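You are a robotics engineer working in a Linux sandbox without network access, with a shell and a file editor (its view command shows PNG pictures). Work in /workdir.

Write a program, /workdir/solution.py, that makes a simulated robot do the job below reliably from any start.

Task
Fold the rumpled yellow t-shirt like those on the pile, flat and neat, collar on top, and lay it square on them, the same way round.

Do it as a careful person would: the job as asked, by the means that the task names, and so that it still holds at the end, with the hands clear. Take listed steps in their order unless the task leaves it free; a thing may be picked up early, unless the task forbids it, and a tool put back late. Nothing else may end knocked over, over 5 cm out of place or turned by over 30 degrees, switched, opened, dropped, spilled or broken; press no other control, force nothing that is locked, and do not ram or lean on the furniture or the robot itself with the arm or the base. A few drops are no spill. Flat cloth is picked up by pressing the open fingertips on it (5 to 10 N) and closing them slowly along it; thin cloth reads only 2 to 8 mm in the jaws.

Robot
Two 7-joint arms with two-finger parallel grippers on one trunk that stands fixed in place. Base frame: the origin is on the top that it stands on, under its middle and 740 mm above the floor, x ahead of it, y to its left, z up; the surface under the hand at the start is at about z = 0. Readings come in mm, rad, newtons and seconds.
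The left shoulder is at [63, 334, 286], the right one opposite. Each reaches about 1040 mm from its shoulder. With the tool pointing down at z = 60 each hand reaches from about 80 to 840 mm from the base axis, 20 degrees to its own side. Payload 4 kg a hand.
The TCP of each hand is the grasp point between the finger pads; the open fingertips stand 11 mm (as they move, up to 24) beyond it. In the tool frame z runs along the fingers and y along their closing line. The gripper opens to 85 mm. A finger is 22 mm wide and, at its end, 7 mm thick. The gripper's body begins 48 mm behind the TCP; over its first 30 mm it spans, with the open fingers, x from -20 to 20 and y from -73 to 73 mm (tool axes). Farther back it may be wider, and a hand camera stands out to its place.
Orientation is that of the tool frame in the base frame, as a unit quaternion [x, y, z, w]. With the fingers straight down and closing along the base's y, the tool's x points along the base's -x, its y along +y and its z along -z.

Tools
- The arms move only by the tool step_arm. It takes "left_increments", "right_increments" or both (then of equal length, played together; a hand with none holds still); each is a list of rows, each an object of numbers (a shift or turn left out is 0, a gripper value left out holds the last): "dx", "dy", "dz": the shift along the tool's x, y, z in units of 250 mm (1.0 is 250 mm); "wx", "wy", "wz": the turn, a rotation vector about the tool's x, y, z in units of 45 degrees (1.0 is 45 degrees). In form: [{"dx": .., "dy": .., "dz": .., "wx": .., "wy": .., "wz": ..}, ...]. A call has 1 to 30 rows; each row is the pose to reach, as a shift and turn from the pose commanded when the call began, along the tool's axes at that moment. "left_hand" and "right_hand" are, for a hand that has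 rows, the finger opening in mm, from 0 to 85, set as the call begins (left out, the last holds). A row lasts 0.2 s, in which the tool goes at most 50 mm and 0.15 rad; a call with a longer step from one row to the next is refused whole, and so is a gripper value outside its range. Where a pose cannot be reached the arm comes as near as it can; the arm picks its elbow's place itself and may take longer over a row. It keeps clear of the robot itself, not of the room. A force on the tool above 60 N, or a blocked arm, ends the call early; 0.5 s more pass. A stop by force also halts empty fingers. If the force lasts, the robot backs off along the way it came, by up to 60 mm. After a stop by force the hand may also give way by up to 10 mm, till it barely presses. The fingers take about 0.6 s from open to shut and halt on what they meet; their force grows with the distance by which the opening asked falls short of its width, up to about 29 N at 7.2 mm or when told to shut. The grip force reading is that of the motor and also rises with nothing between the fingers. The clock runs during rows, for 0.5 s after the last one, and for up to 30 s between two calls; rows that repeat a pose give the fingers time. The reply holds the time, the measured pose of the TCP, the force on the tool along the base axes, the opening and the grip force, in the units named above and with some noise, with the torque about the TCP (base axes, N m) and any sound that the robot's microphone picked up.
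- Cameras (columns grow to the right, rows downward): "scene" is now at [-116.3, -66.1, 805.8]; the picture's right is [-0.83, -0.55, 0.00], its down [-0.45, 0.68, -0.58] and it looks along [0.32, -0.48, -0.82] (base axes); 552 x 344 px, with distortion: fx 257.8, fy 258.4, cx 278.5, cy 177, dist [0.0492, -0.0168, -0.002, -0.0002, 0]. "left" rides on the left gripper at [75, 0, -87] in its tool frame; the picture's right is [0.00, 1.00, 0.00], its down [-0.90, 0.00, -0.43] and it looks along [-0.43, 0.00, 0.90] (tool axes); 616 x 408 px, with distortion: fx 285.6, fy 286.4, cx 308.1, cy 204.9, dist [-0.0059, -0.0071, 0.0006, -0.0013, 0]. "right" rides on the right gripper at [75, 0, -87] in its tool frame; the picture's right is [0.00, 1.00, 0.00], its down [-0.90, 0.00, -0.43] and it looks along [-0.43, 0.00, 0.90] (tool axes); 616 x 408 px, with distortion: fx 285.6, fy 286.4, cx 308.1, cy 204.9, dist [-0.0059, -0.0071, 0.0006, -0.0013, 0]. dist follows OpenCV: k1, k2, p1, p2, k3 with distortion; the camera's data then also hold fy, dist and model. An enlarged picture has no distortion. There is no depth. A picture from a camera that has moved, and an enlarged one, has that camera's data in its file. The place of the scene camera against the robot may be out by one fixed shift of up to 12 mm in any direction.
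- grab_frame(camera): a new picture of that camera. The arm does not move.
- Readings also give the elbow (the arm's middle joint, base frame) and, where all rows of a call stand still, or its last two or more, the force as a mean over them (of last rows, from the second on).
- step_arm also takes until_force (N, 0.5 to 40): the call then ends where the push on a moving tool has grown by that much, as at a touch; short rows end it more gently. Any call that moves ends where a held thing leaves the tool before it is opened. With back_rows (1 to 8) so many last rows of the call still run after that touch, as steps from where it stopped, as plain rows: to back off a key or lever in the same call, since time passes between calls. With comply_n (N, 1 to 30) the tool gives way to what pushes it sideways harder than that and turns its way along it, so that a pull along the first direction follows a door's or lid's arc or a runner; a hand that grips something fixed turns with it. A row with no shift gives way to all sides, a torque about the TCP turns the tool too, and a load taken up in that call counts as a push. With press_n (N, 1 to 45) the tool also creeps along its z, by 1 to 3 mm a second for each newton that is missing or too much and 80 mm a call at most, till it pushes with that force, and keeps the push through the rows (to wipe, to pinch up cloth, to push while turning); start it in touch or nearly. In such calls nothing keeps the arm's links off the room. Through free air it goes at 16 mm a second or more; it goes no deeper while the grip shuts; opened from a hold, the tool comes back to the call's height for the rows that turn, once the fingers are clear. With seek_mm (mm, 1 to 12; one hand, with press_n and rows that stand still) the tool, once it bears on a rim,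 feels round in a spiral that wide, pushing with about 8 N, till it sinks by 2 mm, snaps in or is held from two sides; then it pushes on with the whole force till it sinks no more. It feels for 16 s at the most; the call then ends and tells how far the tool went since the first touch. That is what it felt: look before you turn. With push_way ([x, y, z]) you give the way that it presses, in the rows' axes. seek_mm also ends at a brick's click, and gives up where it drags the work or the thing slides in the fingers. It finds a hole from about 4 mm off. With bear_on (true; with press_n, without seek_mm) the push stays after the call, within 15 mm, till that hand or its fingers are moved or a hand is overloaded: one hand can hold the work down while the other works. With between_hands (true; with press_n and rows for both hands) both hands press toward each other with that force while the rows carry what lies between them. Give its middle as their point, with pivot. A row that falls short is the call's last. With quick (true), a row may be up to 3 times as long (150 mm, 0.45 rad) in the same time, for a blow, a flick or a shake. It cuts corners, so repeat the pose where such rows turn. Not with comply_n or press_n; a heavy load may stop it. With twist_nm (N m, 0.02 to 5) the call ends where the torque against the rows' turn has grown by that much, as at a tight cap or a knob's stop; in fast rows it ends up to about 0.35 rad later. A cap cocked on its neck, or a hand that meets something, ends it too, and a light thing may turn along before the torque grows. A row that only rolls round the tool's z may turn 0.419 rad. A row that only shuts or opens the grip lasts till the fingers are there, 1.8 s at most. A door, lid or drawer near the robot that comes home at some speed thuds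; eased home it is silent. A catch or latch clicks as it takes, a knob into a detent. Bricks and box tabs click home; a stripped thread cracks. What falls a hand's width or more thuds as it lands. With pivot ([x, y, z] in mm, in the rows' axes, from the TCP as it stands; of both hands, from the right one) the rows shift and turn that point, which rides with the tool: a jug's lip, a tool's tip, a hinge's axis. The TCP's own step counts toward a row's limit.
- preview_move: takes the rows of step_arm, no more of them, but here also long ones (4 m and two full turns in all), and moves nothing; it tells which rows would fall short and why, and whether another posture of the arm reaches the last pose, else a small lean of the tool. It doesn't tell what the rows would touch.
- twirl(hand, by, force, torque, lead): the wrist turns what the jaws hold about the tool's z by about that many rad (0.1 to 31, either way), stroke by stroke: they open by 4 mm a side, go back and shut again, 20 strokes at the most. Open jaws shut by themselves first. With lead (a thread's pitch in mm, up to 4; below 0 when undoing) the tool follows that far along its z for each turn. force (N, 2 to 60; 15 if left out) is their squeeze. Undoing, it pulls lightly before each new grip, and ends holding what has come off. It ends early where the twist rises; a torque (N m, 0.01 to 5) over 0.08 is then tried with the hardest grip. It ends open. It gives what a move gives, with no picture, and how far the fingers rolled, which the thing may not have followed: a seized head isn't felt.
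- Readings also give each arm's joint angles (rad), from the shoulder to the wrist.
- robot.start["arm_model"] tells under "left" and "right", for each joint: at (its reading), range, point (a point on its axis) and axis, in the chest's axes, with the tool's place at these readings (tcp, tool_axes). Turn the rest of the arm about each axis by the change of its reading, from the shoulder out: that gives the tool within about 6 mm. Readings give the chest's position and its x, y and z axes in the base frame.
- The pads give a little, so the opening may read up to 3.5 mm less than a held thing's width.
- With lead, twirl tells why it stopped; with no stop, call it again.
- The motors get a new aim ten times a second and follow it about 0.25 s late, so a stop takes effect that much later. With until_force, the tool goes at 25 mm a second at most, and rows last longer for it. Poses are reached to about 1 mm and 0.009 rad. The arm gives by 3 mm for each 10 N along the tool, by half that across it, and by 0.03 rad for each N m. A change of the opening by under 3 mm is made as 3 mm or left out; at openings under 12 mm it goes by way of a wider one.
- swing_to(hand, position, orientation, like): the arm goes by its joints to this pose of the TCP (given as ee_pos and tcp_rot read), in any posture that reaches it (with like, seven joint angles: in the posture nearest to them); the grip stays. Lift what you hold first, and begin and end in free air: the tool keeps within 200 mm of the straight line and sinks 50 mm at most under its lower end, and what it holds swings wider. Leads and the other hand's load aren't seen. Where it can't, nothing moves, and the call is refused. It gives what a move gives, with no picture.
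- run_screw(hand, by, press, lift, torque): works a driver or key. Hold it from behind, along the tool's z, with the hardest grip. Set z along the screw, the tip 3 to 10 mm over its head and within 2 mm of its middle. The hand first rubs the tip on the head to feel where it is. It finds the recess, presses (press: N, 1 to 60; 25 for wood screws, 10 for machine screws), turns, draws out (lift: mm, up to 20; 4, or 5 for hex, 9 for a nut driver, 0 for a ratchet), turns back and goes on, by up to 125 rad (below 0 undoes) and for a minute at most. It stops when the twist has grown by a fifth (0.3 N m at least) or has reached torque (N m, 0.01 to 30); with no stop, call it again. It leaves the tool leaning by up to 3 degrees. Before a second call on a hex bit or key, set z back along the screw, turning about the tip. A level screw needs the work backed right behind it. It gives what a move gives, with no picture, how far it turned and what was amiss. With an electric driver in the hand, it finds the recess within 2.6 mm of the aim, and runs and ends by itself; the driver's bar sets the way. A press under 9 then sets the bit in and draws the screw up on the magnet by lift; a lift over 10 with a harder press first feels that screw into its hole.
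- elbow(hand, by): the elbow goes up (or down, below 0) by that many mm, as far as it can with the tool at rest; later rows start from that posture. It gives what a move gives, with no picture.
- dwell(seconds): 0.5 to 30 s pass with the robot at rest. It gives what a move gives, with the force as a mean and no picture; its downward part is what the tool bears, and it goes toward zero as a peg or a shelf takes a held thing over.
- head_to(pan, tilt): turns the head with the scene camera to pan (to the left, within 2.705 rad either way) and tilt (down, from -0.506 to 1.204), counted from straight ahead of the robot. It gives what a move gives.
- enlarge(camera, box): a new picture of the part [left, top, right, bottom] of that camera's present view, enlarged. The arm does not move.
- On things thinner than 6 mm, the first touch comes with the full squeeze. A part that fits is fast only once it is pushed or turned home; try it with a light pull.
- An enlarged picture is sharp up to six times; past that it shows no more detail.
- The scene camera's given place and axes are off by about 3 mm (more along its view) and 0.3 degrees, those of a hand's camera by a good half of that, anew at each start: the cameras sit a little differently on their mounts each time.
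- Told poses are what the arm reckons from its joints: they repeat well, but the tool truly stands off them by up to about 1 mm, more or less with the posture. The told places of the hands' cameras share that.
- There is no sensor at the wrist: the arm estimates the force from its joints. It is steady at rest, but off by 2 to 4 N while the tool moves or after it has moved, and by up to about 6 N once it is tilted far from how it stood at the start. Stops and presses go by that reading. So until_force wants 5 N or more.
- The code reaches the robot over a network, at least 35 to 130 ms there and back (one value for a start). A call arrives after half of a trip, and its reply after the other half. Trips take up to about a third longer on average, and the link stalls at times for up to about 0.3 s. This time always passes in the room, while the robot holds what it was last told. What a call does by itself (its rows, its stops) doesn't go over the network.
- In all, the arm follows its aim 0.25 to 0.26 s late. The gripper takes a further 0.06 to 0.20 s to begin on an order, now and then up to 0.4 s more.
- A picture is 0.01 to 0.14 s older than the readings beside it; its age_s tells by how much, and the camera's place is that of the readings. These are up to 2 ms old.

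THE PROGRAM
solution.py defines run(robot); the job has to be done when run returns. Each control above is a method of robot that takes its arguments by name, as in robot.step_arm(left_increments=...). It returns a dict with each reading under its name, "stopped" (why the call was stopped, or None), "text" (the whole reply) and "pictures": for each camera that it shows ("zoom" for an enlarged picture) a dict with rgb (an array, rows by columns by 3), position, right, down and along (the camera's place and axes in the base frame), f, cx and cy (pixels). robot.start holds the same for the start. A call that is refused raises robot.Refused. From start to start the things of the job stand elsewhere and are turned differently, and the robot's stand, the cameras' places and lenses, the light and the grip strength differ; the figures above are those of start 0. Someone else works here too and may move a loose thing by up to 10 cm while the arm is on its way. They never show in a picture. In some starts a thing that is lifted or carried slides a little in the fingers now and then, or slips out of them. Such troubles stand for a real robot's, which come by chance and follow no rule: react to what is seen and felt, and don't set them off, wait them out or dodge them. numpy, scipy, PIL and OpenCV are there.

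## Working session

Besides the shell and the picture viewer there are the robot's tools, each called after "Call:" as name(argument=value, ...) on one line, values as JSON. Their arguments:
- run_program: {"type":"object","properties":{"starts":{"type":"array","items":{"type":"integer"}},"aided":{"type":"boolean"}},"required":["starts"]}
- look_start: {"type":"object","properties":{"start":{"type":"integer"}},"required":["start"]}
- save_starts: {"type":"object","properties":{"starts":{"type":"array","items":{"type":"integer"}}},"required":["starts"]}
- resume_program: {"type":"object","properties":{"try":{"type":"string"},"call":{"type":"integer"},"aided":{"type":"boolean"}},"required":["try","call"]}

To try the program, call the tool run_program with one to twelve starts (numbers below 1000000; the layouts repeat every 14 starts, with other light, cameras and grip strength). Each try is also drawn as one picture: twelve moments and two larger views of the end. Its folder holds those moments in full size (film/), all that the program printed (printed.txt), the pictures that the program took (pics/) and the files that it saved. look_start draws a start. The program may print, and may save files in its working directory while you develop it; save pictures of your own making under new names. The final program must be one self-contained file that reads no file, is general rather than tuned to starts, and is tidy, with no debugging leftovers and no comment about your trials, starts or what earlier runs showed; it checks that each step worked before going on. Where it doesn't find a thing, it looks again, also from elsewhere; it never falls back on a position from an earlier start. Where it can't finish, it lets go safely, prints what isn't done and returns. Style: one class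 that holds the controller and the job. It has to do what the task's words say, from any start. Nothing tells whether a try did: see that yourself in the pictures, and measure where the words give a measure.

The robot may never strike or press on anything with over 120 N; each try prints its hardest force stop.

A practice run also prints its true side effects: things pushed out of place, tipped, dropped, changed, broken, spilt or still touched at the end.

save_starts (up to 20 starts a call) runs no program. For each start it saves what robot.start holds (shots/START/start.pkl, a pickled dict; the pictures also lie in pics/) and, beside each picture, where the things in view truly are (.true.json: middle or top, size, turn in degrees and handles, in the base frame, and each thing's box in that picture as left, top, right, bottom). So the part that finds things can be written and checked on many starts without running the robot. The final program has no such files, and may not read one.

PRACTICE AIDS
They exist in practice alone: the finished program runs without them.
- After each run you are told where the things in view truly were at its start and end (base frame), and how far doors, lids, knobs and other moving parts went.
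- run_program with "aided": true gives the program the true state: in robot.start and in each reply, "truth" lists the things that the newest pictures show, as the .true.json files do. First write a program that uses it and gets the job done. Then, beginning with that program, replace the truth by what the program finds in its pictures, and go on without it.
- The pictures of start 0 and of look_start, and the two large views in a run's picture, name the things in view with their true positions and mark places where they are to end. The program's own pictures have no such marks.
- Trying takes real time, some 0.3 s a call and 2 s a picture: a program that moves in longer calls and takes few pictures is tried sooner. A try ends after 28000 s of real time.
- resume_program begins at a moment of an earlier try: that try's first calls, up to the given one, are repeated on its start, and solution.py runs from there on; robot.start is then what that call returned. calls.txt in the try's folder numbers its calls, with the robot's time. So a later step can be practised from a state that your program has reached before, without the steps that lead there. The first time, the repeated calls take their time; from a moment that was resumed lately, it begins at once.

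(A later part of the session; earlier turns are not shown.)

```bash
cd /workdir; ls; ls dev; wc -l dev/core.py; sed -n 1,330p dev/core.py
```

```text
__pycache__
dev
pics
runs
shots
solution.py
start0
v
__pycache__
base.py
core.py
core_v1.py
core_v2.py
core_v3.py
core_v4.py
dry.py
endv.py
job25.py
job29.py
job30.py
job31.py
job32.py
job33.py
last.sh
layv.py
mk.sh
mk2.sh
moves.sh
near.py
off.py
prof.py
shots.py
smoke.py
stackv.py
t1.py
t10.py
t11.py
t12.py
t13.py
t14.py
t2.py
t3.py
t4.py
t5.py
t6.py
t7.py
t8.py
t9.py
viz.py
wrap.py
1277 dev/core.py
"""Folds a rumpled t-shirt and lays it on the pile of folded ones.

Lengths are in mm and angles in rad, in the base frame. A pose of a hand is
(x, y, z, yaw, lean x, lean y): the fingers point down and lean toward the lean
vector. A track is a list of (x, y, z, line), where line is the direction of the
jaws' closing line. On the shirt, v runs from the hem to the collar and u to the
left of that.
"""
import itertools
from contextlib import suppress
from types import SimpleNamespace

import cv2
import numpy as np
from scipy.optimize import minimize
from scipy.spatial.transform import Rotation

HANDS = ("left", "right")
SIDE = {"left": 1, "right": -1}
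OTHER = {"left": "right", "right": "left"}
UPPER_ARM, FOREARM, TOOL = 420.8, 314.3, 309.5
DOWN = Rotation.from_quat([0, 1, 0, 0])
# Spheres that enclose the wrist, gripper and camera: tool x, tool z, radius.
TOOL_SPHERES = np.array([[0, -310, 46], [0, -245, 42], [0, -180, 46], [48, -190, 42],
                         [0, -115, 45], [72, -95, 28], [0, -60, 48], [0, -5, 33]], float)
RADII = np.array([48, 48, 48, 48, 48, 42, 42, *TOOL_SPHERES[:, 2]])
LEANS = np.array([(a, b) for a in np.arange(-6, 7) * 0.15 for b in np.arange(-6, 7) * 0.15
                  if np.hypot(a, b) < 0.91])
FINGERTIP = 20        # how far the pinched cloth is beyond the TCP
PUSH_Z = 18           # height of the TCP with the open fingers against the lowest shirt of the pile
TOUCH_Z = 28          # height of the TCP with the fingertips just over the table
PARKED = 0.6          # how far outward an idle arm is turned
PERCH_Z = 540         # height at which the arms pass over whatever stands on the table
LOW, TALL = 60, 440   # least and greatest height assumed for whatever stands on the table
FEASIBLE = 150        # highest cost of a plan that is carried out
LIFTS = 14            # most lifts spent on spreading the shirt out, in one attempt
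ATTEMPTS = 3

CELL, ORIGIN, GRID = 2.0, np.array([-250.0, -1000.0]), (700, 1000)

HALF_BODY, LENGTH = 158, 430
HALF_SHIRT = [(HALF_BODY, 0), (HALF_BODY, 250), (195, 237), (240, 325), (150, 385), (55, 430), (0, 420)]


def unit(angle):
    return np.stack([np.cos(angle), np.sin(angle)], -1)


def bearing(vector):
    return np.arctan2(vector[..., 1], vector[..., 0])


def wrap(angle, period=2 * np.pi):
    return (angle + period / 2) % period - period / 2


def norm(vector):
    vector = np.asarray(vector)
    return np.sqrt(np.einsum("...i,...i", vector, vector))


def excess(value):
    """Cost of overstepping a limit by so many mm."""
    return (np.maximum(value, 0) / 10) ** 2


def rotation(pose):
    return Rotation.from_rotvec([pose[5], -pose[4], 0]) * Rotation.from_rotvec([0, 0, pose[3]]) * DOWN


def to_table(frame, points):
    """Points (u, v) of a frame (x, y, direction of v) in the base frame."""
    points = np.asarray(points, float)
    return frame[:2] + points[..., :1] * unit(frame[2] + np.pi / 2) + points[..., 1:] * unit(frame[2])


def to_frame(frame, points):
    return (np.asarray(points) - frame[:2]) @ np.array([unit(frame[2] + np.pi / 2), unit(frame[2])]).T


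def sample(grid, points):
    """Values of a map of the table at these points."""
    cells = ((np.asarray(points)[..., :2] - ORIGIN) / CELL).astype(np.float32)
    flat = cells.reshape(1, -1, 2) if cells.ndim < 3 else cells
    return cv2.remap(grid, flat, None, cv2.INTER_LINEAR, borderMode=cv2.BORDER_REPLICATE).reshape(cells.shape[:-1])


def disc(radius):
    size = 2 * int(round(radius / CELL)) + 1
    return cv2.getStructuringElement(cv2.MORPH_ELLIPSE, (size, size))


def depth_map(mask):
    """Distance to the edge of a mask: positive inside, negative outside."""
    mask = mask.astype(np.uint8)
    return CELL * (cv2.distanceTransform(mask, cv2.DIST_L2, 5) - cv2.distanceTransform(1 - mask, cv2.DIST_L2, 5))


class Trouble(Exception):
    """A step did not go as planned."""


class ShirtFolder:
    def __init__(self, robot):
        self.robot = robot
        self.reply = robot.dwell(seconds=0.5)
        model, chest = robot.start["arm_model"], np.array(self.reply["chest position"])
        self.shoulder = {h: chest + [*model[h]["point"][0][:2], model[h]["point"][1][2]] for h in HANDS}
        self.cells = ORIGIN + CELL * np.stack(np.meshgrid(*map(np.arange, GRID)), -1)
        self.lanes = None         # distance to the nearest thing on the table, other than the shirts
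        self.room = np.full(GRID[::-1], 1000, np.float32)     # the same, counting the pile
        self.floor_cost = None    # how unfit each place is for the shirt
        self.pile = None
        self.way_back = []        # frames through which the pile has been slid
        self.laden = False        # whether the shirt may be on the pile
        self.shirt_at = None
        self.work = None
        self.work_middle = None
        self.released = None
        self.random = np.random.default_rng(0)
        self.pose = {}
        self.read_poses(HANDS)

    # ------------------------------------------------------------------ planning

    def azimuth(self, hand, point):
        return bearing(np.asarray(point)[..., :2] - self.shoulder[hand][:2])

    def nearer_hand(self, point):
        return min(HANDS, key=lambda h: norm(point - self.shoulder[h][:2]))

    def posture(self, hand, poses, tall=TALL):
        """Enclosing spheres, cost and joint angles of the elbow-up arm, for each of the poses."""
        point, yaw, leans = poses[:, :3], poses[:, 3], poses[:, 4:]
        tilt = Rotation.from_rotvec(np.c_[leans[:, 1], -leans[:, 0], np.zeros(len(leans))])
        tool_z, tool_x = tilt.apply([0, 0, -1]), tilt.apply(np.c_[-unit(yaw), np.zeros(len(leans))])
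        shoulder, wrist = self.shoulder[hand], point - TOOL * tool_z
        reach, radius, azimuth = norm(wrist - shoulder), norm((wrist - shoulder)[:, :2]), self.azimuth(hand, wrist)
        rise = np.arctan2(wrist[:, 2] - shoulder[2], radius) + np.arccos(np.clip(
            (reach ** 2 + UPPER_ARM ** 2 - FOREARM ** 2) / (2 * UPPER_ARM * reach), -1, 1))
        upper = np.c_[unit(azimuth) * np.cos(rise)[:, None], np.sin(rise)]
        elbow = shoulder + UPPER_ARM * upper
        fore = (wrist - elbow) / norm(wrist - elbow)[:, None]
        hinge, level_hinge = np.cross(fore, tool_z), np.c_[unit(azimuth + np.pi / 2), np.zeros(len(leans))]
        bend = np.arccos(np.clip((fore * tool_z).sum(1), -1, 1))
        twist = np.arctan2((np.cross(level_hinge, hinge) * fore).sum(1), (level_hinge * hinge).sum(1))
        roll = np.arctan2((tool_x * hinge).sum(1), (tool_x * np.cross(tool_z, hinge)).sum(1))
        plain_roll = yaw - azimuth - np.pi
        roll = plain_roll + wrap(roll - plain_roll)

        spheres = np.stack([shoulder + upper * UPPER_ARM * k for k in (0, 0.25, 0.5, 0.75, 1)]
                           + [elbow + (wrist - elbow) * k for k in (0.33, 0.67)]
                           + [point + x * tool_x + z * tool_z for x, z, _ in TOOL_SPHERES], 1)
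        height = spheres[..., 2]
        room = np.maximum(sample(self.room, spheres), 0)
        cost = 0.2 * excess(25 + RADII - np.hypot(room, np.maximum(height - tall, 0)))[:, 2:].sum(1)
        cost += 25 * excess(8 + RADII[-1] - np.hypot(room[:, -1], np.maximum(height[:, -1] - min(tall, LOW), 0)))
        cost += excess(RADII + 8 - height)[:, :-1].sum(1)
        for (x, y), top, width in [((0, 0), 450, 32), (self.shoulder["left"][:2], 300, 50),
                                   (self.shoulder["right"][:2], 300, 50)]:
            gap = np.hypot(norm(spheres[:, 5:, :2] - [x, y]), np.maximum(height[:, 5:] - top, 0)) - RADII[5:] - width
            cost += 2 * excess(20 - gap).sum(1)
        cost += 3 * (excess(262 - reach) + excess(reach - 715) + excess(90 - radius) + excess(300 * (bend - 1.88))
                     + excess(300 * (abs(roll) - 2.7)))
        cost += 3 * excess(170 - norm(point[:, :2] - self.shoulder[OTHER[hand]][:2]))
        cost += excess(200 * (0.25 - bend)) + excess(50 * (abs(twist) - 1.2)) + 3 * norm(leans) ** 2
        sign = -SIDE[hand]
        joints = np.c_[sign * azimuth, np.pi / 2 - rise, np.zeros(len(leans)),
                       np.arccos(np.clip((upper * fore).sum(1), -1, 1)), -sign * twist, bend, sign * roll]
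        return spheres.astype(np.float32), cost, joints

    def choices(self, hand, track, holding, tall):
        """For each usable way round of the jaws: the best leans at every point of the track."""
        if holding:
            turns = [track[0, 3] + np.pi / 2 + np.pi * round((self.pose[hand][3] - track[0, 3] - np.pi / 2) / np.pi)]
        else:
            ideal = self.azimuth(hand, track[len(track) // 2]) + np.pi - (track[len(track) // 2, 3] - track[0, 3])
            first = ideal + wrap(track[0, 3] + np.pi / 2 - ideal, np.pi)
            turns = [first, first - np.copysign(np.pi, first - ideal)]
        leans = []
        for line, *fixed in track[:, 3:]:
            along, across = (np.arange(-10, 11)[:, None] * 0.07 if np.isnan(lean) else np.array([[lean]]) for lean in fixed)
            leans.append(LEANS if np.isnan(fixed).all() else along * unit(line) + across * unit(line + np.pi / 2))
        if holding:
            leans[0] = self.pose[hand][None, 4:]
        counts = [len(options) for options in leans]
        found = []
        for turn in turns:
            poses = np.c_[np.repeat(track[:, :4] + [0, 0, 0, turn - track[0, 3]], counts, 0), np.concatenate(leans)]
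            poses[:, :2] -= FINGERTIP * poses[:, 4:]
            spheres, cost, _ = self.posture(hand, poses, tall)
            steps = []
            for part in np.split(np.arange(len(poses)), np.cumsum(counts)[:-1]):
                best = part[np.argsort(cost[part])[:36]]
                steps.append(SimpleNamespace(poses=poses[best], spheres=spheres[best], cost=cost[best]))
            found.append((sum(step.cost[0] for step in steps), steps))
        least = min(total for total, _ in found)
        return [steps for total, steps in found if total < least + 30]

    @staticmethod
    def crowding(first, second):
        """Cost of the two arms' nearness, for every pair of their postures."""
        a, b = first.transpose(1, 0, 2), second.transpose(1, 0, 2)
        bound_a, bound_b = (RADII + norm(arm - arm[:, :1]).max(1) for arm in (a, b))
        i, j = np.nonzero(norm(a[:, None, 0] - b[:, 0]) < bound_a[:, None] + bound_b + 70)
        squared = norm(a)[i, :, None] ** 2 + norm(b)[j, None] ** 2 - 2 * a[i] @ b[j].transpose(0, 2, 1)
        gap = (np.sqrt(abs(squared)) - np.float32(RADII[i] + RADII[j])[:, None, None]).min(0, initial=70)
        return 0.15 * excess(70 - gap) + 4 * excess(30 - gap)

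    def plan(self, tracks, holding=False, tall=TALL):
        """Picks yaws and leans along the tracks, so that the arms reach and keep clear.

        A point of a track may go on with a fixed lean along the closing line and one across it.
        The plan holds its cost, the hands' poses, and where among these the points are.
        """
        hands = list(tracks)
        keys = np.array([[(*point, np.nan, np.nan)[:6] for point in tracks[h]] for h in hands], float)
        parts = np.ceil(np.maximum(norm(np.diff(keys[..., :3], axis=1)) / 110,
                                   abs(np.diff(keys[..., 3], axis=1)) / 0.6).max(0) + 1e-6).astype(int)
        marks = np.r_[0, np.cumsum(parts)]
        options = [self.choices(h, np.c_[tuple(np.interp(np.arange(marks[-1] + 1), marks, c) for c in key.T)], holding, tall)
                   for h, key in zip(hands, keys)]
        idle = OTHER[hands[0]]
        parked = self.posture(idle, self.perch_pose(idle, SIDE[idle] * PARKED)[None])[0]
        best = None
        for arms in itertools.product(*options):
            total, history = 0, []
            for i, steps in enumerate(zip(*arms)):
                if i:
                    sources = []
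                    for axis, (arm, step) in enumerate(zip(arms, steps)):
                        change = 12 * norm(step.poses[:, None, 4:] - arm[i - 1].poses[:, 4:]) ** 2
                        moved = np.moveaxis(total, axis, -1)[..., None, :] + change
                        sources.append(np.moveaxis(moved.argmin(-1), -1, axis))
                        total = np.moveaxis(moved.min(-1), -1, axis)
                    history.append(sources)
                if len(steps) == 1:
                    total = total + steps[0].cost + self.crowding(steps[0].spheres, parked)[:, 0]
                else:
                    total = total + steps[0].cost[:, None] + steps[1].cost + self.crowding(steps[0].spheres, steps[1].spheres)
            if best is None or total.min() < best[0].min():
                best = total, history, arms
        total, history, arms = best
        picks = [list(np.unravel_index(total.argmin(), total.shape))]
        for sources in reversed(history):
            pick = list(picks[0])
            for axis in reversed(range(len(hands))):
                pick[axis] = sources[axis][tuple(pick)]
            picks.insert(0, pick)
        poses = {h: np.array([step.poses[pick[k]] for step, pick in zip(arms[k], picks)]) for k, h in enumerate(hands)}
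        return SimpleNamespace(cost=float(total.min()), poses=poses, marks=marks)

    def way_up(self, hand, start):
        """Track from a point near the table to the arm's perch, high up beside its shoulder."""
        x, y, z, line = start[:4]
        radius = norm(np.array([x, y]) - self.shoulder[hand][:2])
        outward = unit(self.azimuth(hand, start))
        high = self.shoulder[hand][:2] + max(radius, 230) * outward
        return [(x, y, z + 80, line), (*high, max(z + 80, np.clip(1250 - 1.3 * radius, 150, 490)), line),
                (*(self.shoulder[hand][:2] + 190 * outward), PERCH_Z, line)]

    def plan_visit(self, tracks, tilt=0.0, leave=True, tall=TALL):
        """Plans tracks that begin with a pinch, with the way there from the perches and back."""
        whole = {}
        for h, (first, *rest) in tracks.items():
            over, *higher = self.way_up(h, first)
            leans = (-tilt, *first[5:])
            whole[h] = [*higher[::-1], (*over, *leans), (*first[:4], *leans), *rest,
                        *(self.way_up(h, [first, *rest][-1]) if leave else [])]
        return self.plan(whole, tall=tall)

    # -------------------------------------------------------------------- moving

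    def command(self, tool, **arguments):
        try:
            self.reply = getattr(self.robot, tool)(**arguments)
        except self.robot.Refused as refusal:
            raise Trouble(f"the robot refused {tool}") from refusal

    def read_poses(self, hands):
        for h in hands:
            turn, place = Rotation.from_quat(self.reply[h + "_tcp_rot"]), np.array(self.reply[h + "_ee_pos"])
            along = turn.apply([0, 0, 1])
            lean = along[:2] / np.sinc(np.arccos(np.clip(-along[2], -1, 1)) / np.pi)
            yaw = (Rotation.from_rotvec([lean[1], -lean[0], 0]).inv() * turn * DOWN.inv()).as_rotvec()[2]
            near = self.pose[h][3] if h in self.pose else (
                self.azimuth(h, place) + np.pi - SIDE[h] * self.reply[h + "_joint angles"][6])
            self.pose[h] = np.array([*place, near + wrap(yaw - near), *lean])

    def here(self, hand):
        pose = self.pose[hand]
        return np.array([*(pose[:2] + FINGERTIP * pose[4:]), pose[2], pose[3] - np.pi / 2])

    def step(self, rows, opening=None, **options):
        """One call of step_arm through these poses; tells whether the hands got to the last."""
        for h, poses in rows.items():
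            back = rotation(self.pose[h]).inv()
            options[h + "_increments"] = [
                dict(zip(("dx", "dy", "dz", "wx", "wy", "wz"),
                         map(float, (*back.apply(pose[:3] - self.pose[h][:3]) / 250,
                                     *(back * rotation(pose)).as_rotvec() / (np.pi / 4))))) for pose in poses]
            if opening is not None:
                options[h + "_hand"] = float(opening)
        self.command("step_arm", **options)
        limit = 8 if "out of reach" in self.reply["text"] else 40
        arrived = not self.reply["stopped"] and all(
            norm(self.reply[h + "_ee_pos"] - poses[-1][:3]) < limit
            and (Rotation.from_quat(self.reply[h + "_tcp_rot"]).inv() * rotation(poses[-1])).magnitude() < limit / 130
            for h, poses in rows.items())
        self.pose.update({h: np.array(poses[-1]) for h, poses in rows.items()})
        if not arrived or "press_n" in options:
            self.read_poses(rows)
        return arrived

    def follow(self, poses, stride=46, opening=None):
        """Moves the hands together through these poses, stride mm a row."""
        hands = list(poses)
        ahead = np.array([poses[h] for h in hands], float)
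        options = {"quick": True} if stride > 50 else {}
        setbacks = 0
        while True:
            path = np.concatenate([np.array([self.pose[h] for h in hands])[:, None], ahead], 1)
            legs = np.diff(path, axis=1)
            turn = abs(legs[..., 3]) + norm(legs[..., 4:])
            clock = np.r_[0, np.cumsum(np.maximum(norm(legs[..., :3]) / stride,
                                                  turn / (0.38 if options else 0.14)).max(0) + 1e-6)]
            times = np.linspace(0, clock[-1], int(clock[-1]) + 2)[1:31]
            rows = {h: np.c_[tuple(np.interp(times, clock, c) for c in path[k].T)] for k, h in enumerate(hands)}
            if self.step(rows, opening, **options):
                reached = times[-1]
```

```bash
cd /workdir; sed -n 330,800p dev/core.py
```

```text
                reached = times[-1]
            else:
                setbacks += 1
                if "left the tool" in self.reply["text"]:
                    raise Trouble("the shirt slipped out of the fingers")
                if setbacks > 2 or max(norm(np.array(self.reply[h + "_ft_force"])) for h in hands) > 25:
                    raise Trouble("an arm was held up")
                reached = times[np.argmin(sum(norm(rows[h][:, :3] - self.pose[h][:3]) for h in hands))] - 0.5
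            ahead = ahead[:, clock[1:] > reached + 1e-9]
            if not ahead.shape[1]:
                return

    def carry_out(self, plan, first, last, stride=46, opening=None):
        """Follows a plan from one point of its tracks to another."""
        span = slice(plan.marks[first] + 1, plan.marks[last] + 1)
        self.follow({h: poses[span] for h, poses in plan.poses.items()}, stride, opening)

    def stay(self, hands, rows=1, opening=None, **options):
        self.step({h: [self.pose[h]] * rows for h in hands}, opening, **options)

    def swing(self, hand, pose):
        self.command("swing_to", hand=hand, position=pose[:3].tolist(), orientation=rotation(pose).as_quat().tolist(),
                     like=self.posture(hand, pose[None])[2][0].tolist())
        self.pose[hand] = pose.copy()
        if self.reply["stopped"] or norm(self.reply[hand + "_ee_pos"] - pose[:3]) > 25:
            del self.pose[hand]
            self.read_poses([hand])
            raise Trouble(f"the {hand} arm was held up")

    def perch_pose(self, hand, azimuth):
        return np.array([*(self.shoulder[hand][:2] + 190 * unit(azimuth)), PERCH_Z, azimuth + np.pi, *(0.35 * unit(azimuth))])

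    def park(self, hand, outward=PARKED):
        pose = self.perch_pose(hand, SIDE[hand] * outward)
        if abs(pose - self.pose[hand]).max() > 1:
            self.swing(hand, pose)

    def withdraw(self):
        """Takes both hands up to their perches from wherever they are."""
        tracks = {}
        for h in HANDS:
            track = self.way_up(h, self.here(h))
            tracks[h] = [self.here(h), *([track[-1]] * 3 if self.pose[h][2] > 480 else track)]
        self.carry_out(self.plan(tracks, holding=True), 0, -1)

    def holds(self, hand):
        return 0.6 < self.reply[hand + "_width"] < 18

    def approach(self, plan, opening, wary):
        """Goes down to the first point of a visit; if wary, feeling for anything in the way."""
        hands = list(plan.poses)
        if len(hands) == 1:
            self.park(OTHER[hands[0]])
        for h in hands:
            self.swing(h, plan.poses[h][0])
        self.carry_out(plan, 0, 2, 110, opening)
        low = {h: plan.poses[h][plan.marks[3]] for h in hands}
        if wary:
            self.follow({h: [0.7 * self.pose[h] + 0.3 * low[h]] for h in hands}, 20)
            self.step({h: np.linspace(self.pose[h], low[h], 9)[1:] for h in hands}, until_force=9)
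            if self.pose[hands[0]][2] > low[hands[0]][2] + 12:
                spot = min(low.values(), key=lambda pose: sample(self.room, pose))[:2]
                self.room = np.minimum(self.room, np.float32(norm(self.cells - spot)))
                raise Trouble("something is in the way of the fingers")
        else:
            self.carry_out(plan, 2, 3, 35)

    def pinch(self, plan, opening):
        """Gathers the cloth at the first point of a visit."""
        hands = list(plan.poses)
        self.approach(plan, opening, min(sample(self.room, poses[plan.marks[3]]) for poses in plan.poses.values()) < 55)
        self.stay(hands, 3, press_n=7)
        for _ in range(5):
            before = {h: self.reply[h + "_width"] for h in hands}
            self.stay(hands, 2, opening=0, press_n=7)
            if all(self.reply[h + "_gripper_force"] > 14 or self.reply[h + "_width"] < 9
                   or before[h] - self.reply[h + "_width"] < 0.5 for h in hands):
                break
        if min(self.reply[h + "_gripper_force"] for h in hands) < 14:
            self.step({h: [self.pose[h] + [0, 0, 5, 0, 0, 0]] * 3 for h in hands})
        if not all(self.holds(h) for h in hands):
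            raise Trouble("a pinch did not catch the cloth")

    def release(self, plan, opening=26):
        """Lets go at the end of a plan's tracks and returns to the perches."""
        self.released = np.array([self.pose[h][:2] for h in plan.poses])
        self.stay(plan.poses, 2, opening)
        self.carry_out(plan, -4, -3, 35)
        self.carry_out(plan, -3, -1, 110)

    def let_go(self):
        """Puts down whatever is held, opens both hands and withdraws them."""
        self.read_poses(HANDS)
        hands = [h for h in HANDS if self.holds(h) and self.pose[h][2] > 130]
        if hands:
            low = {h: [self.here(h), [*self.here(h)[:2], 125, self.here(h)[3]]] for h in hands}
            plan = self.plan(low, holding=True)
            if plan.cost < FEASIBLE:
                with suppress(Trouble):
                    self.carry_out(plan, 0, 1)
        self.stay(HANDS, 2, 40)
        try:
            self.withdraw()
        except Trouble:
            for h in sorted(HANDS, key=lambda h: -self.pose[h][2]):
                self.park(h)

    # -------------------------------------------------------------------- seeing

    def picture(self, camera):
        return self.robot.grab_frame(camera=camera)["pictures"][camera]

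    def overhead(self, picture, height):
        """The picture as a map of the level plane at this height, and the cells that it covers."""
        rays = (np.dstack([self.cells, np.full(GRID[::-1], height)]) - picture["position"]) @ np.array(
            [picture["right"], picture["down"], picture["along"]]).T
        x, y = (rays[..., k] / np.maximum(rays[..., 2], 1) for k in (0, 1))
        k1, k2, p1, p2, k3 = picture.get("dist", [0] * 5)
        r2 = np.minimum(x * x + y * y, 2.5)
        gain = 1 + r2 * (k1 + r2 * (k2 + r2 * k3))
        column = picture["f"] * (x * gain + 2 * p1 * x * y + p2 * (r2 + 2 * x * x)) + picture["cx"]
        row = picture.get("fy", picture["f"]) * (y * gain + p1 * (r2 + 2 * y * y) + 2 * p2 * x * y) + picture["cy"]
        rgb = np.asarray(picture["rgb"], np.float32)
        seen = (rays[..., 2] > 1) & (column > 0) & (column < rgb.shape[1] - 1) & (row > 0) & (row < rgb.shape[0] - 1)
        view = cv2.remap(rgb, column.astype(np.float32), row.astype(np.float32), cv2.INTER_LINEAR)
        return view * seen[..., None], seen

    def yellow_things(self, picture, height, without=None):
        """The large patches of yellow cloth in a picture, largest first."""
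        view, seen = self.overhead(picture, height)
        red, green, blue = cv2.split(np.log(cv2.GaussianBlur(view, (0, 0), 0.7) + 12))
        yellowness = (green - blue - 0.5 * (red - green) + 0.25 * (green - 5)) * (red > green + 0.04)
        level = cv2.erode(cv2.GaussianBlur(yellowness, (0, 0), 3), disc(20)).max()
        if level < 0.58:
            return []
        yellow = (yellowness > max(0.5, level - 0.25)) & (cv2.erode(seen.astype(np.uint8), disc(4)) > 0)
        if without is not None:
            yellow &= ~without
        yellow = cv2.morphologyEx(yellow.astype(np.uint8), cv2.MORPH_OPEN, disc(3))
        if not yellow.any():
            return []
        hue = 2 * green - red - blue
        ink = hue < np.median(hue[yellow > 0]) - 0.45
        rim = cv2.dilate(yellow, disc(8))
        inside, outside = (cv2.GaussianBlur(view * part[..., None], (0, 0), 6)
                           / (cv2.GaussianBlur(part, (0, 0), 6)[..., None] + 1e-6)
                           for part in (np.float32(yellow), np.float32(1 - rim)))
        contrast = inside - outside
        rim &= (((view - (inside + outside) / 2) * contrast).sum(-1) > 0) & (norm(contrast) > 60) & (yellowness > level - 0.6)
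        cloth = cv2.morphologyEx(cv2.morphologyEx(yellow | rim, cv2.MORPH_OPEN, disc(3)), cv2.MORPH_CLOSE, disc(10))
        things = []
        for contour in cv2.findContours(cloth, cv2.RETR_EXTERNAL, cv2.CHAIN_APPROX_NONE)[0]:
            if cv2.contourArea(contour) * CELL ** 2 > 12000:
                mask = cv2.drawContours(np.zeros_like(cloth), [contour], 0, 1, -1)
                outline = ORIGIN + CELL * contour[:, 0]
                printed = self.cells[(cv2.erode(mask, disc(10)) > 0) & ink]
                box = cv2.minAreaRect(outline.astype(np.float32))
                things.append(SimpleNamespace(
                    mask=mask, outline=outline, area=mask.sum() * CELL ** 2, box=box, view=view,
                    middle=np.array(cv2.minEnclosingCircle(outline.astype(np.float32))[0]),
                    squareness=mask.sum() * CELL ** 2 / np.prod(box[1]), ink=len(printed) * CELL ** 2,
                    emblem=printed.mean(0) if len(printed) > 40 else None))
        return sorted(things, key=lambda thing: -thing.area)

    def look_at(self, point, height, back):
        """A picture of a point from the nearer hand's camera, with the hand this high and this far back."""
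        hand = self.nearer_hand(point)
        azimuth, distance = self.azimuth(hand, point), norm(point - self.shoulder[hand][:2])
        radius = max(distance - back, 240)
        aim = 0.25 + np.arctan2(distance - radius - 30, height + 110)
        poses = np.array([[*(self.shoulder[hand][:2] + radius * unit(azimuth)), height, azimuth + np.pi, *(lean * unit(azimuth))]
                          for lean in np.linspace(aim, aim + 0.35, 8)])
        pose, perch = poses[np.argmin(self.posture(hand, poses)[1])], self.perch_pose(hand, azimuth)
        self.park(OTHER[hand])
        self.swing(hand, perch)
        self.follow({hand: [pose]}, 110, 85)
        self.stay([hand])
        picture = self.picture(hand)
        self.follow({hand: [perch]}, 110)
        return picture

    def sweep(self):
        """Pictures of the table from the head, with both arms turned out of the way."""
        for h in HANDS:
            self.park(h, 1.2)
        for pan, tilt in ((0, 1.05), (0.7, 1.0), (-0.7, 1.0), (0, 0.7), (1.4, 1.0), (-1.4, 1.0)):
            self.command("head_to", pan=pan, tilt=tilt)
            yield self.picture("scene")

    def map_table(self, picture, shirt):
        """Maps the bare table: the smooth stretch of the picture on which the shirt lies."""
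        view, seen = self.overhead(picture, 0)
        coarse, fine = (np.log(cv2.medianBlur(view.astype(np.uint8), size) + np.float32(45)) for size in (11, 5))
        coarse = cv2.GaussianBlur(coarse, (0, 0), 1.5)
        slope = np.hypot(cv2.Sobel(coarse, -1, 1, 0), cv2.Sobel(coarse, -1, 0, 1)).max(-1) / (8 * CELL)
        bare = ((slope < 0.012) & ((fine - coarse).max(-1) < 0.14) & seen).astype(np.uint8)
        for thing in self.yellow_things(picture, 0, self.pile_cells(60)):
            bare |= cv2.dilate(thing.mask, disc(34))
        bases = np.min([norm(self.cells - self.shoulder[h][:2]) for h in HANDS], 0)
        bare[(bases < 170) | ((abs(self.cells[..., 1]) < 80) & (self.cells[..., 0] < 150))] = 1
        count, labels, stats, _ = cv2.connectedComponentsWithStats(1 - bare)
        bare[np.isin(labels, np.flatnonzero(stats[:, cv2.CC_STAT_AREA] * CELL ** 2 < 250))] = 1
        labels = cv2.connectedComponents(cv2.morphologyEx(bare, cv2.MORPH_OPEN, disc(45)))[1]
        bare = labels == np.bincount(labels[(shirt.mask > 0) & (labels > 0)], minlength=2).argmax()
        self.lanes = depth_map(bare | self.pile_cells(35))
        self.map_pile()

    def map_pile(self):
        self.room = np.minimum(self.lanes, depth_map(~self.pile_cells(20)))
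        bases = np.array([norm(self.cells - self.shoulder[h][:2]) for h in HANDS])
        self.floor_cost = np.float32(
            excess(25 - self.room) + 0.4 * excess(190 - bases.min(0)) + 0.1 * excess(bases.max(0) - 760)
            + 3 * excess(80 - norm(self.cells)) + excess(40 - self.cells[..., 0]))

    def pile_cells(self, margin):
        local = to_frame(self.pile.frame, self.cells)
        return (abs(local) < self.pile.size / 2 + margin).all(-1)

    @staticmethod
    def packet_frame(thing, toward):
        """Middle, collar direction and size of a folded shirt whose collar points about that way."""
        middle, size, angle = thing.box
        quarter = int(round(wrap(toward - np.radians(angle)) / (np.pi / 2)))
        return (np.array([*middle, wrap(np.radians(angle) + quarter * np.pi / 2)]),
                np.array(size if quarter % 2 else size[::-1]) + CELL / 2)

    def survey(self):
        pictures, piles, heaps = [], [], []
        for picture in self.sweep():
            pictures.append(picture)
            for thing in self.yellow_things(picture, 30):
                if norm(thing.middle) < 1150:
                    (piles if thing.squareness > 0.84 and thing.ink > 600 else heaps).append((picture, thing))
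            if piles:
                pile = max(piles, key=lambda found: found[1].area)[1]
                heaps = [found for found in heaps if norm(found[1].middle - pile.middle) > 120]
                if heaps:
                    break
        else:
            raise Trouble("the shirt or the pile was not found")
        self.measure_pile(pile.middle)
        shirt = max(heaps, key=lambda found: found[1].area)[1]
        self.shirt_at = shirt.middle
        self.map_table(pictures[0], shirt)

    def view_pile(self, near, top, without=None, back=130):
        for height in (400, 480):
            picture = self.look_at(near, max(height, back), back)
            for thing in self.yellow_things(picture, top, without):
                if thing.emblem is not None and thing.squareness > 0.75 and norm(thing.middle - near) < 250:
                    return picture, thing
        raise Trouble("the pile is not where it should be")

    def measure_pile(self, near):
        """Measures the pile from above; two views of its print give its height."""
        top = 30
        (picture, pile), (other, aslant) = self.view_pile(near, top), self.view_pile(near, top, back=480)
        eyes = np.array([picture["position"], other["position"]])
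        parallax = np.subtract(*((eyes[:, :2] - [pile.emblem, aslant.emblem]) / (eyes[:, 2:] - top)))
        top = float(np.clip(top + (aslant.emblem - pile.emblem) @ parallax / (parallax @ parallax), 15, 150))
        pile = min(self.yellow_things(picture, top), key=lambda thing: norm(thing.middle - pile.middle))
        frame, size = self.packet_frame(pile, bearing(np.array(pile.box[0]) - pile.emblem))
        self.pile = SimpleNamespace(frame=frame, size=size + 4, top=top, ink=pile.ink, emblem=to_frame(frame, pile.emblem))

    def locate_pile(self, without=None):
        pile = self.view_pile(self.pile.frame[:2], self.pile.top + 14 * self.laden, without)[1]
        self.pile.frame = self.packet_frame(pile, self.pile.frame[2])[0]
        self.map_pile()
        return pile

    def find_shirt(self, height=5, view_from=PERCH_Z):
        """Looks where the shirt should be, and else for it with the head."""
        for attempt in range(4):
            things = self.yellow_things(self.look_at(self.shirt_at, view_from, view_from / 3), height, self.pile_cells(22))
            if things:
                offset, self.shirt_at = norm(things[0].middle - self.shirt_at), things[0].middle
                if offset < 70 or attempt > 1:
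                    things[0].depth = depth_map(things[0].mask)
                    return things[0]
            else:
                for picture in self.sweep():
                    things = self.yellow_things(picture, 25, self.pile_cells(45))
                    if things:
                        self.shirt_at = things[0].middle
                        break
        raise Trouble("the shirt was not found")

    @staticmethod
    def tips(shirt):
        """The corners that stand out of the shirt's outline: place, direction and fill, sharpest first."""
        weights = disc(36).astype(np.float32)
        fill = sample(cv2.filter2D(shirt.mask.astype(np.float32), -1, weights / weights.sum()), shirt.outline)
        hull = cv2.convexHull(shirt.outline.astype(np.float32))
        found = []
        for i in np.argsort(fill):
            point = shirt.outline[i]
            if (fill[i] < 0.43 and all(norm(point - tip.point) > 50 for tip in found)
                    and cv2.pointPolygonTest(hull, tuple(map(float, point)), True) < 15):
                ring = unit(np.arange(36) * np.pi / 18)
                inward = (ring * sample(shirt.mask, point + 28 * ring)[:, None]).sum(0)
                found.append(SimpleNamespace(point=point, line=bearing(-inward), fill=fill[i]))
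        return found

    @staticmethod
    def pattern(left=1000, right=1000):
        """Outline of the flat shirt, cut off where its sides are folded in."""
        half = np.array(HALF_SHIRT, float)
        corners = np.r_[half, half[-2::-1] * [-1, 1], half[:1]]
        run = np.r_[0, np.cumsum(norm(np.diff(corners, axis=0)))]
        points = np.c_[tuple(np.interp(np.arange(0, run[-1], 12), run, c) for c in corners.T)]
        points[:, 0] = np.clip(points[:, 0], -right, left)
        return points

    def fit(self, shirt, pattern, guess=None):
        """The frame in which the pattern best matches the shirt, and how far its points lie off."""
        def misfit(place):
            return np.log1p((sample(shirt.depth, to_table(place / [1, 1, 200], pattern)) / 8) ** 2).mean()

        centre, along = self.cells[shirt.mask > 0].mean(0), 218
        starts = [np.array([*(centre - along * unit(a)), 200 * a]) for a in np.arange(36) * np.pi / 18]
        starts = sorted(starts, key=misfit)[:5] if guess is None else [guess * [1, 1, 200]]
        best = min((minimize(misfit, start, method="Nelder-Mead",
                             options={"initial_simplex": start + 15 * np.r_[np.zeros((1, 3)), np.eye(3)],
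                                      "xatol": 0.3, "fatol": 1e-3}) for start in starts), key=lambda r: r.fun)
        frame = best.x / [1, 1, 200]
        frame[2] = wrap(frame[2])
        return frame, sample(shirt.depth, to_table(frame, pattern))

    # ------------------------------------------------------------------ spreading

    @staticmethod
    def pair_tracks(starts, stations):
        """Tracks of two hands that go from their starts through stations (x, y, z, angle, span).

        x, y is the middle between the hands and angle the direction from the right to the left one.
        """
        gap = np.subtract(starts["left"], starts["right"])[:2]
        first = np.pi / 2 + wrap(bearing(gap) - np.pi / 2)
        last = np.array([*np.add(starts["left"], starts["right"])[:3] / 2, first, norm(gap)])
        tracks = {h: [starts[h]] for h in HANDS}
        for station in np.array(stations, float):
            for share in np.linspace(0, 1, int(abs(station[3] - last[3]) / 0.5) + 2)[1:]:
                x, y, z, angle, span = last + share * (station - last)
                for h in HANDS:
                    tracks[h].append((*([x, y] + SIDE[h] * span / 2 * unit(angle)), z, starts[h][3] + angle - first))
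            last = station
        return tracks

    @staticmethod
    def slope(end, heading, length):
        """Points down which a hanging shirt is lowered, so that it comes to lie behind the end."""
        points = [(length + 40, length + 55), (length + 10, length - 10), (length - 50, length - 40), (20, 50), (0, 32)]
        return [(*(end - back * unit(heading)), z) for back, z in points]

    def strain(self, hand, points):
        """Rough cost of bringing a hand to these points."""
        own, other = (norm(points - self.shoulder[h][:2]) for h in (hand, OTHER[hand]))
        return (0.5 * excess(240 - own) + 0.1 * excess(own - 680) + 0.3 * excess(290 - other)
                + excess(170 - norm(points)))

    def lay_places(self, width, length, ways):
        """The best few places (cost, end, heading) for laying a cloth of this size on the bare table.

        For each heading, ways tells where the hands are from the middle of the end.
        """
        ends = self.cells[::12, ::12][self.floor_cost[::12, ::12] < 5]
        patch = np.array(list(itertools.product(np.linspace(-width / 2, width / 2, 9), np.linspace(-length, 0, 9))))
        places = []
        for heading, hands in ways.items():
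            points = ends[:, None] + to_table(np.array([0, 0, heading]), patch)
            floor = np.minimum(sample(self.floor_cost, points), 200)
            intrusion = excess(15 - sample(self.room, points).min(1))
            costs = 4 * floor.mean(1) + 0.6 * intrusion + 2 * (norm(points.mean(1) - self.work_middle) / 100) ** 2
            costs += sum(2 * excess(65 - sample(self.room, ends + offset)) for offset in hands.values())
            ranks = costs + sum(self.strain(h, ends + offset) + 0.3 * self.strain(h, ends + offset - length * unit(heading))
                                for h, offset in hands.items())
            for _ in range(3):
                best = np.argmin(ranks)
                places.append((ranks[best], costs[best], ends[best], heading))
                ranks = ranks + 1e4 * (norm(ends - ends[best]) < 50)
        return [place[1:] for place in sorted(places, key=lambda place: place[0])[:16]]

    def plan_lay(self, tracks):
        return self.plan({h: [*track, *self.way_up(h, track[-1])] for h, track in tracks.items()}, holding=True)

    def choose_tip(self, shirt, tips):
        """A grip on a sharp corner of the shirt that is in easy reach."""
        grips = [(self.tip_grip(tip), tip.fill) for tip in tips]
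        inner = self.cells[shirt.depth > min(12, shirt.depth.max() - 1)]
        grips += [((*point, TOUCH_Z, bearing(point - shirt.middle)), 1) for point in self.random.choice(inner, 3)]
        return min(grips, key=lambda grip: self.choose_hand(grip[0])[0] + 60 * grip[1] + 12 * self.random.random())[0]

    def choose_hand(self, grip):
        return min((self.plan_visit({h: [grip]}, leave=False).cost, h) for h in HANDS)

    def draw_out(self, grip):
        """Lifts the shirt with one hand and lays it down stretched out behind that hand."""
        hand, best = self.choose_hand(grip)[1], None
        for cost, end, heading in self.lay_places(200, 500, {a: {hand: 0} for a in np.arange(16) * np.pi / 8}):
            line = grip[3] + wrap(self.azimuth(hand, end) - self.azimuth(hand, grip))
            plan = self.plan_visit({hand: [grip, (*grip[:2], grip[2] + 200, grip[3]),
                                           *((*point, line) for point in self.slope(end, heading, 490))]})
            if best is None or plan.cost + cost < best[0]:
                best = plan.cost + cost, plan, end - 230 * unit(heading)
        _, plan, middle = best
        if plan.cost > 4 * FEASIBLE:
            raise Trouble("the shirt is out of reach")
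        self.pinch(plan, 40)
        self.carry_out(plan, 3, -4)
        self.shirt_at = middle
        self.release(plan, 40)

    @staticmethod
    def tip_grip(tip):
        return (*(tip.point - 19 * unit(tip.line)), TOUCH_Z, tip.line)

    def plan_lift(self, left, right, slack=4):
        """Plans to pinch the shirt at two places and to hang it from them over the middle of the table."""
        gap = np.subtract(left, right)[:2]
        angle, span = np.pi / 2 + wrap(bearing(gap) - np.pi / 2), norm(gap) - slack
        if abs(angle - np.pi / 2) > 2.0:
            return SimpleNamespace(cost=np.inf)
        stations = [(*np.add(left, right)[:2] / 2, 70, angle, span), (*self.work_middle, 490, np.pi / 2, span)]
        return self.plan_visit(self.pair_tracks({"left": left, "right": right}, stations), leave=False)

    def lift(self, plan, opening, stretch):
        """Hangs the shirt from both hands, with stretch just short of taut; returns their distance."""
        self.pinch(plan, opening)
        self.carry_out(plan, 3, -1)
        if stretch:
            gap = (self.pose["left"] - self.pose["right"])[:2]
            way = {h: SIDE[h] * np.r_[gap / norm(gap), 0, 0, 0, 0] for h in HANDS}
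            room = np.clip((540 - norm(gap)) / 2, 5, 145)
            self.step({h: [self.pose[h] + way[h] * d for d in np.linspace(0, room, int(room / 5) + 2)[1:]] for h in HANDS},
                      until_force=5.5)
            self.step({h: [self.pose[h] - stretch * way[h]] for h in HANDS})
        if not all(self.holds(h) for h in HANDS):
            raise Trouble("the shirt slipped out of the fingers")
        return norm((self.pose["left"] - self.pose["right"])[:2])

    def lay_down(self, span, length, ways, hem_at=None):
        """Lays the hanging shirt on the best free place, in one of the ways (hands' angle, heading).

        With hem_at (0 at the hands, 1 at the far end), the hem's corners are to be in easy reach next.
        """
        starts, best = {h: self.here(h) for h in HANDS}, None
        angles = {heading: angle for angle, heading in ways}
        hands = {heading: {h: SIDE[h] * span / 2 * unit(angle) for h in HANDS} for angle, heading in ways}
        for cost, end, heading in self.lay_places(max(span + 30, 420), length, hands):
            plan = self.plan_lay(self.pair_tracks(
                starts, [(*p, angles[heading], span) for p in self.slope(end, heading, length)]))
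            cost += plan.cost
            if hem_at is not None and (best is None or cost < best[0]):
                frame = np.array([*(end - hem_at * length * unit(heading)), heading + np.pi * (1 - hem_at)])
                corners = to_table(frame, [(HALF_BODY, 0), (-HALF_BODY, 0)])
                cost += min(self.plan_lift(*self.hem_grips(*corners)).cost, 1000)
            if best is None or cost < best[0]:
                best = cost, plan, end - 0.45 * length * unit(heading)
        self.finish_lay(*best[1:])

    def finish_lay(self, plan, middle):
        if plan.cost > 2 * FEASIBLE:
            raise Trouble("there is no room to lay the shirt down")
        self.carry_out(plan, 0, -4)
        self.shirt_at = middle
        self.release(plan, 40)

    def find_hem(self, shirt, tips):
        """The two tips that look most like the hem's corners, left one first, and how well they do."""
        inner = np.array(list(itertools.product(np.linspace(-0.44, 0.44, 9), np.linspace(20, 200, 7))))
        outer = np.r_[[(u, -30) for u in np.linspace(-0.5, 0.5, 9)],
```

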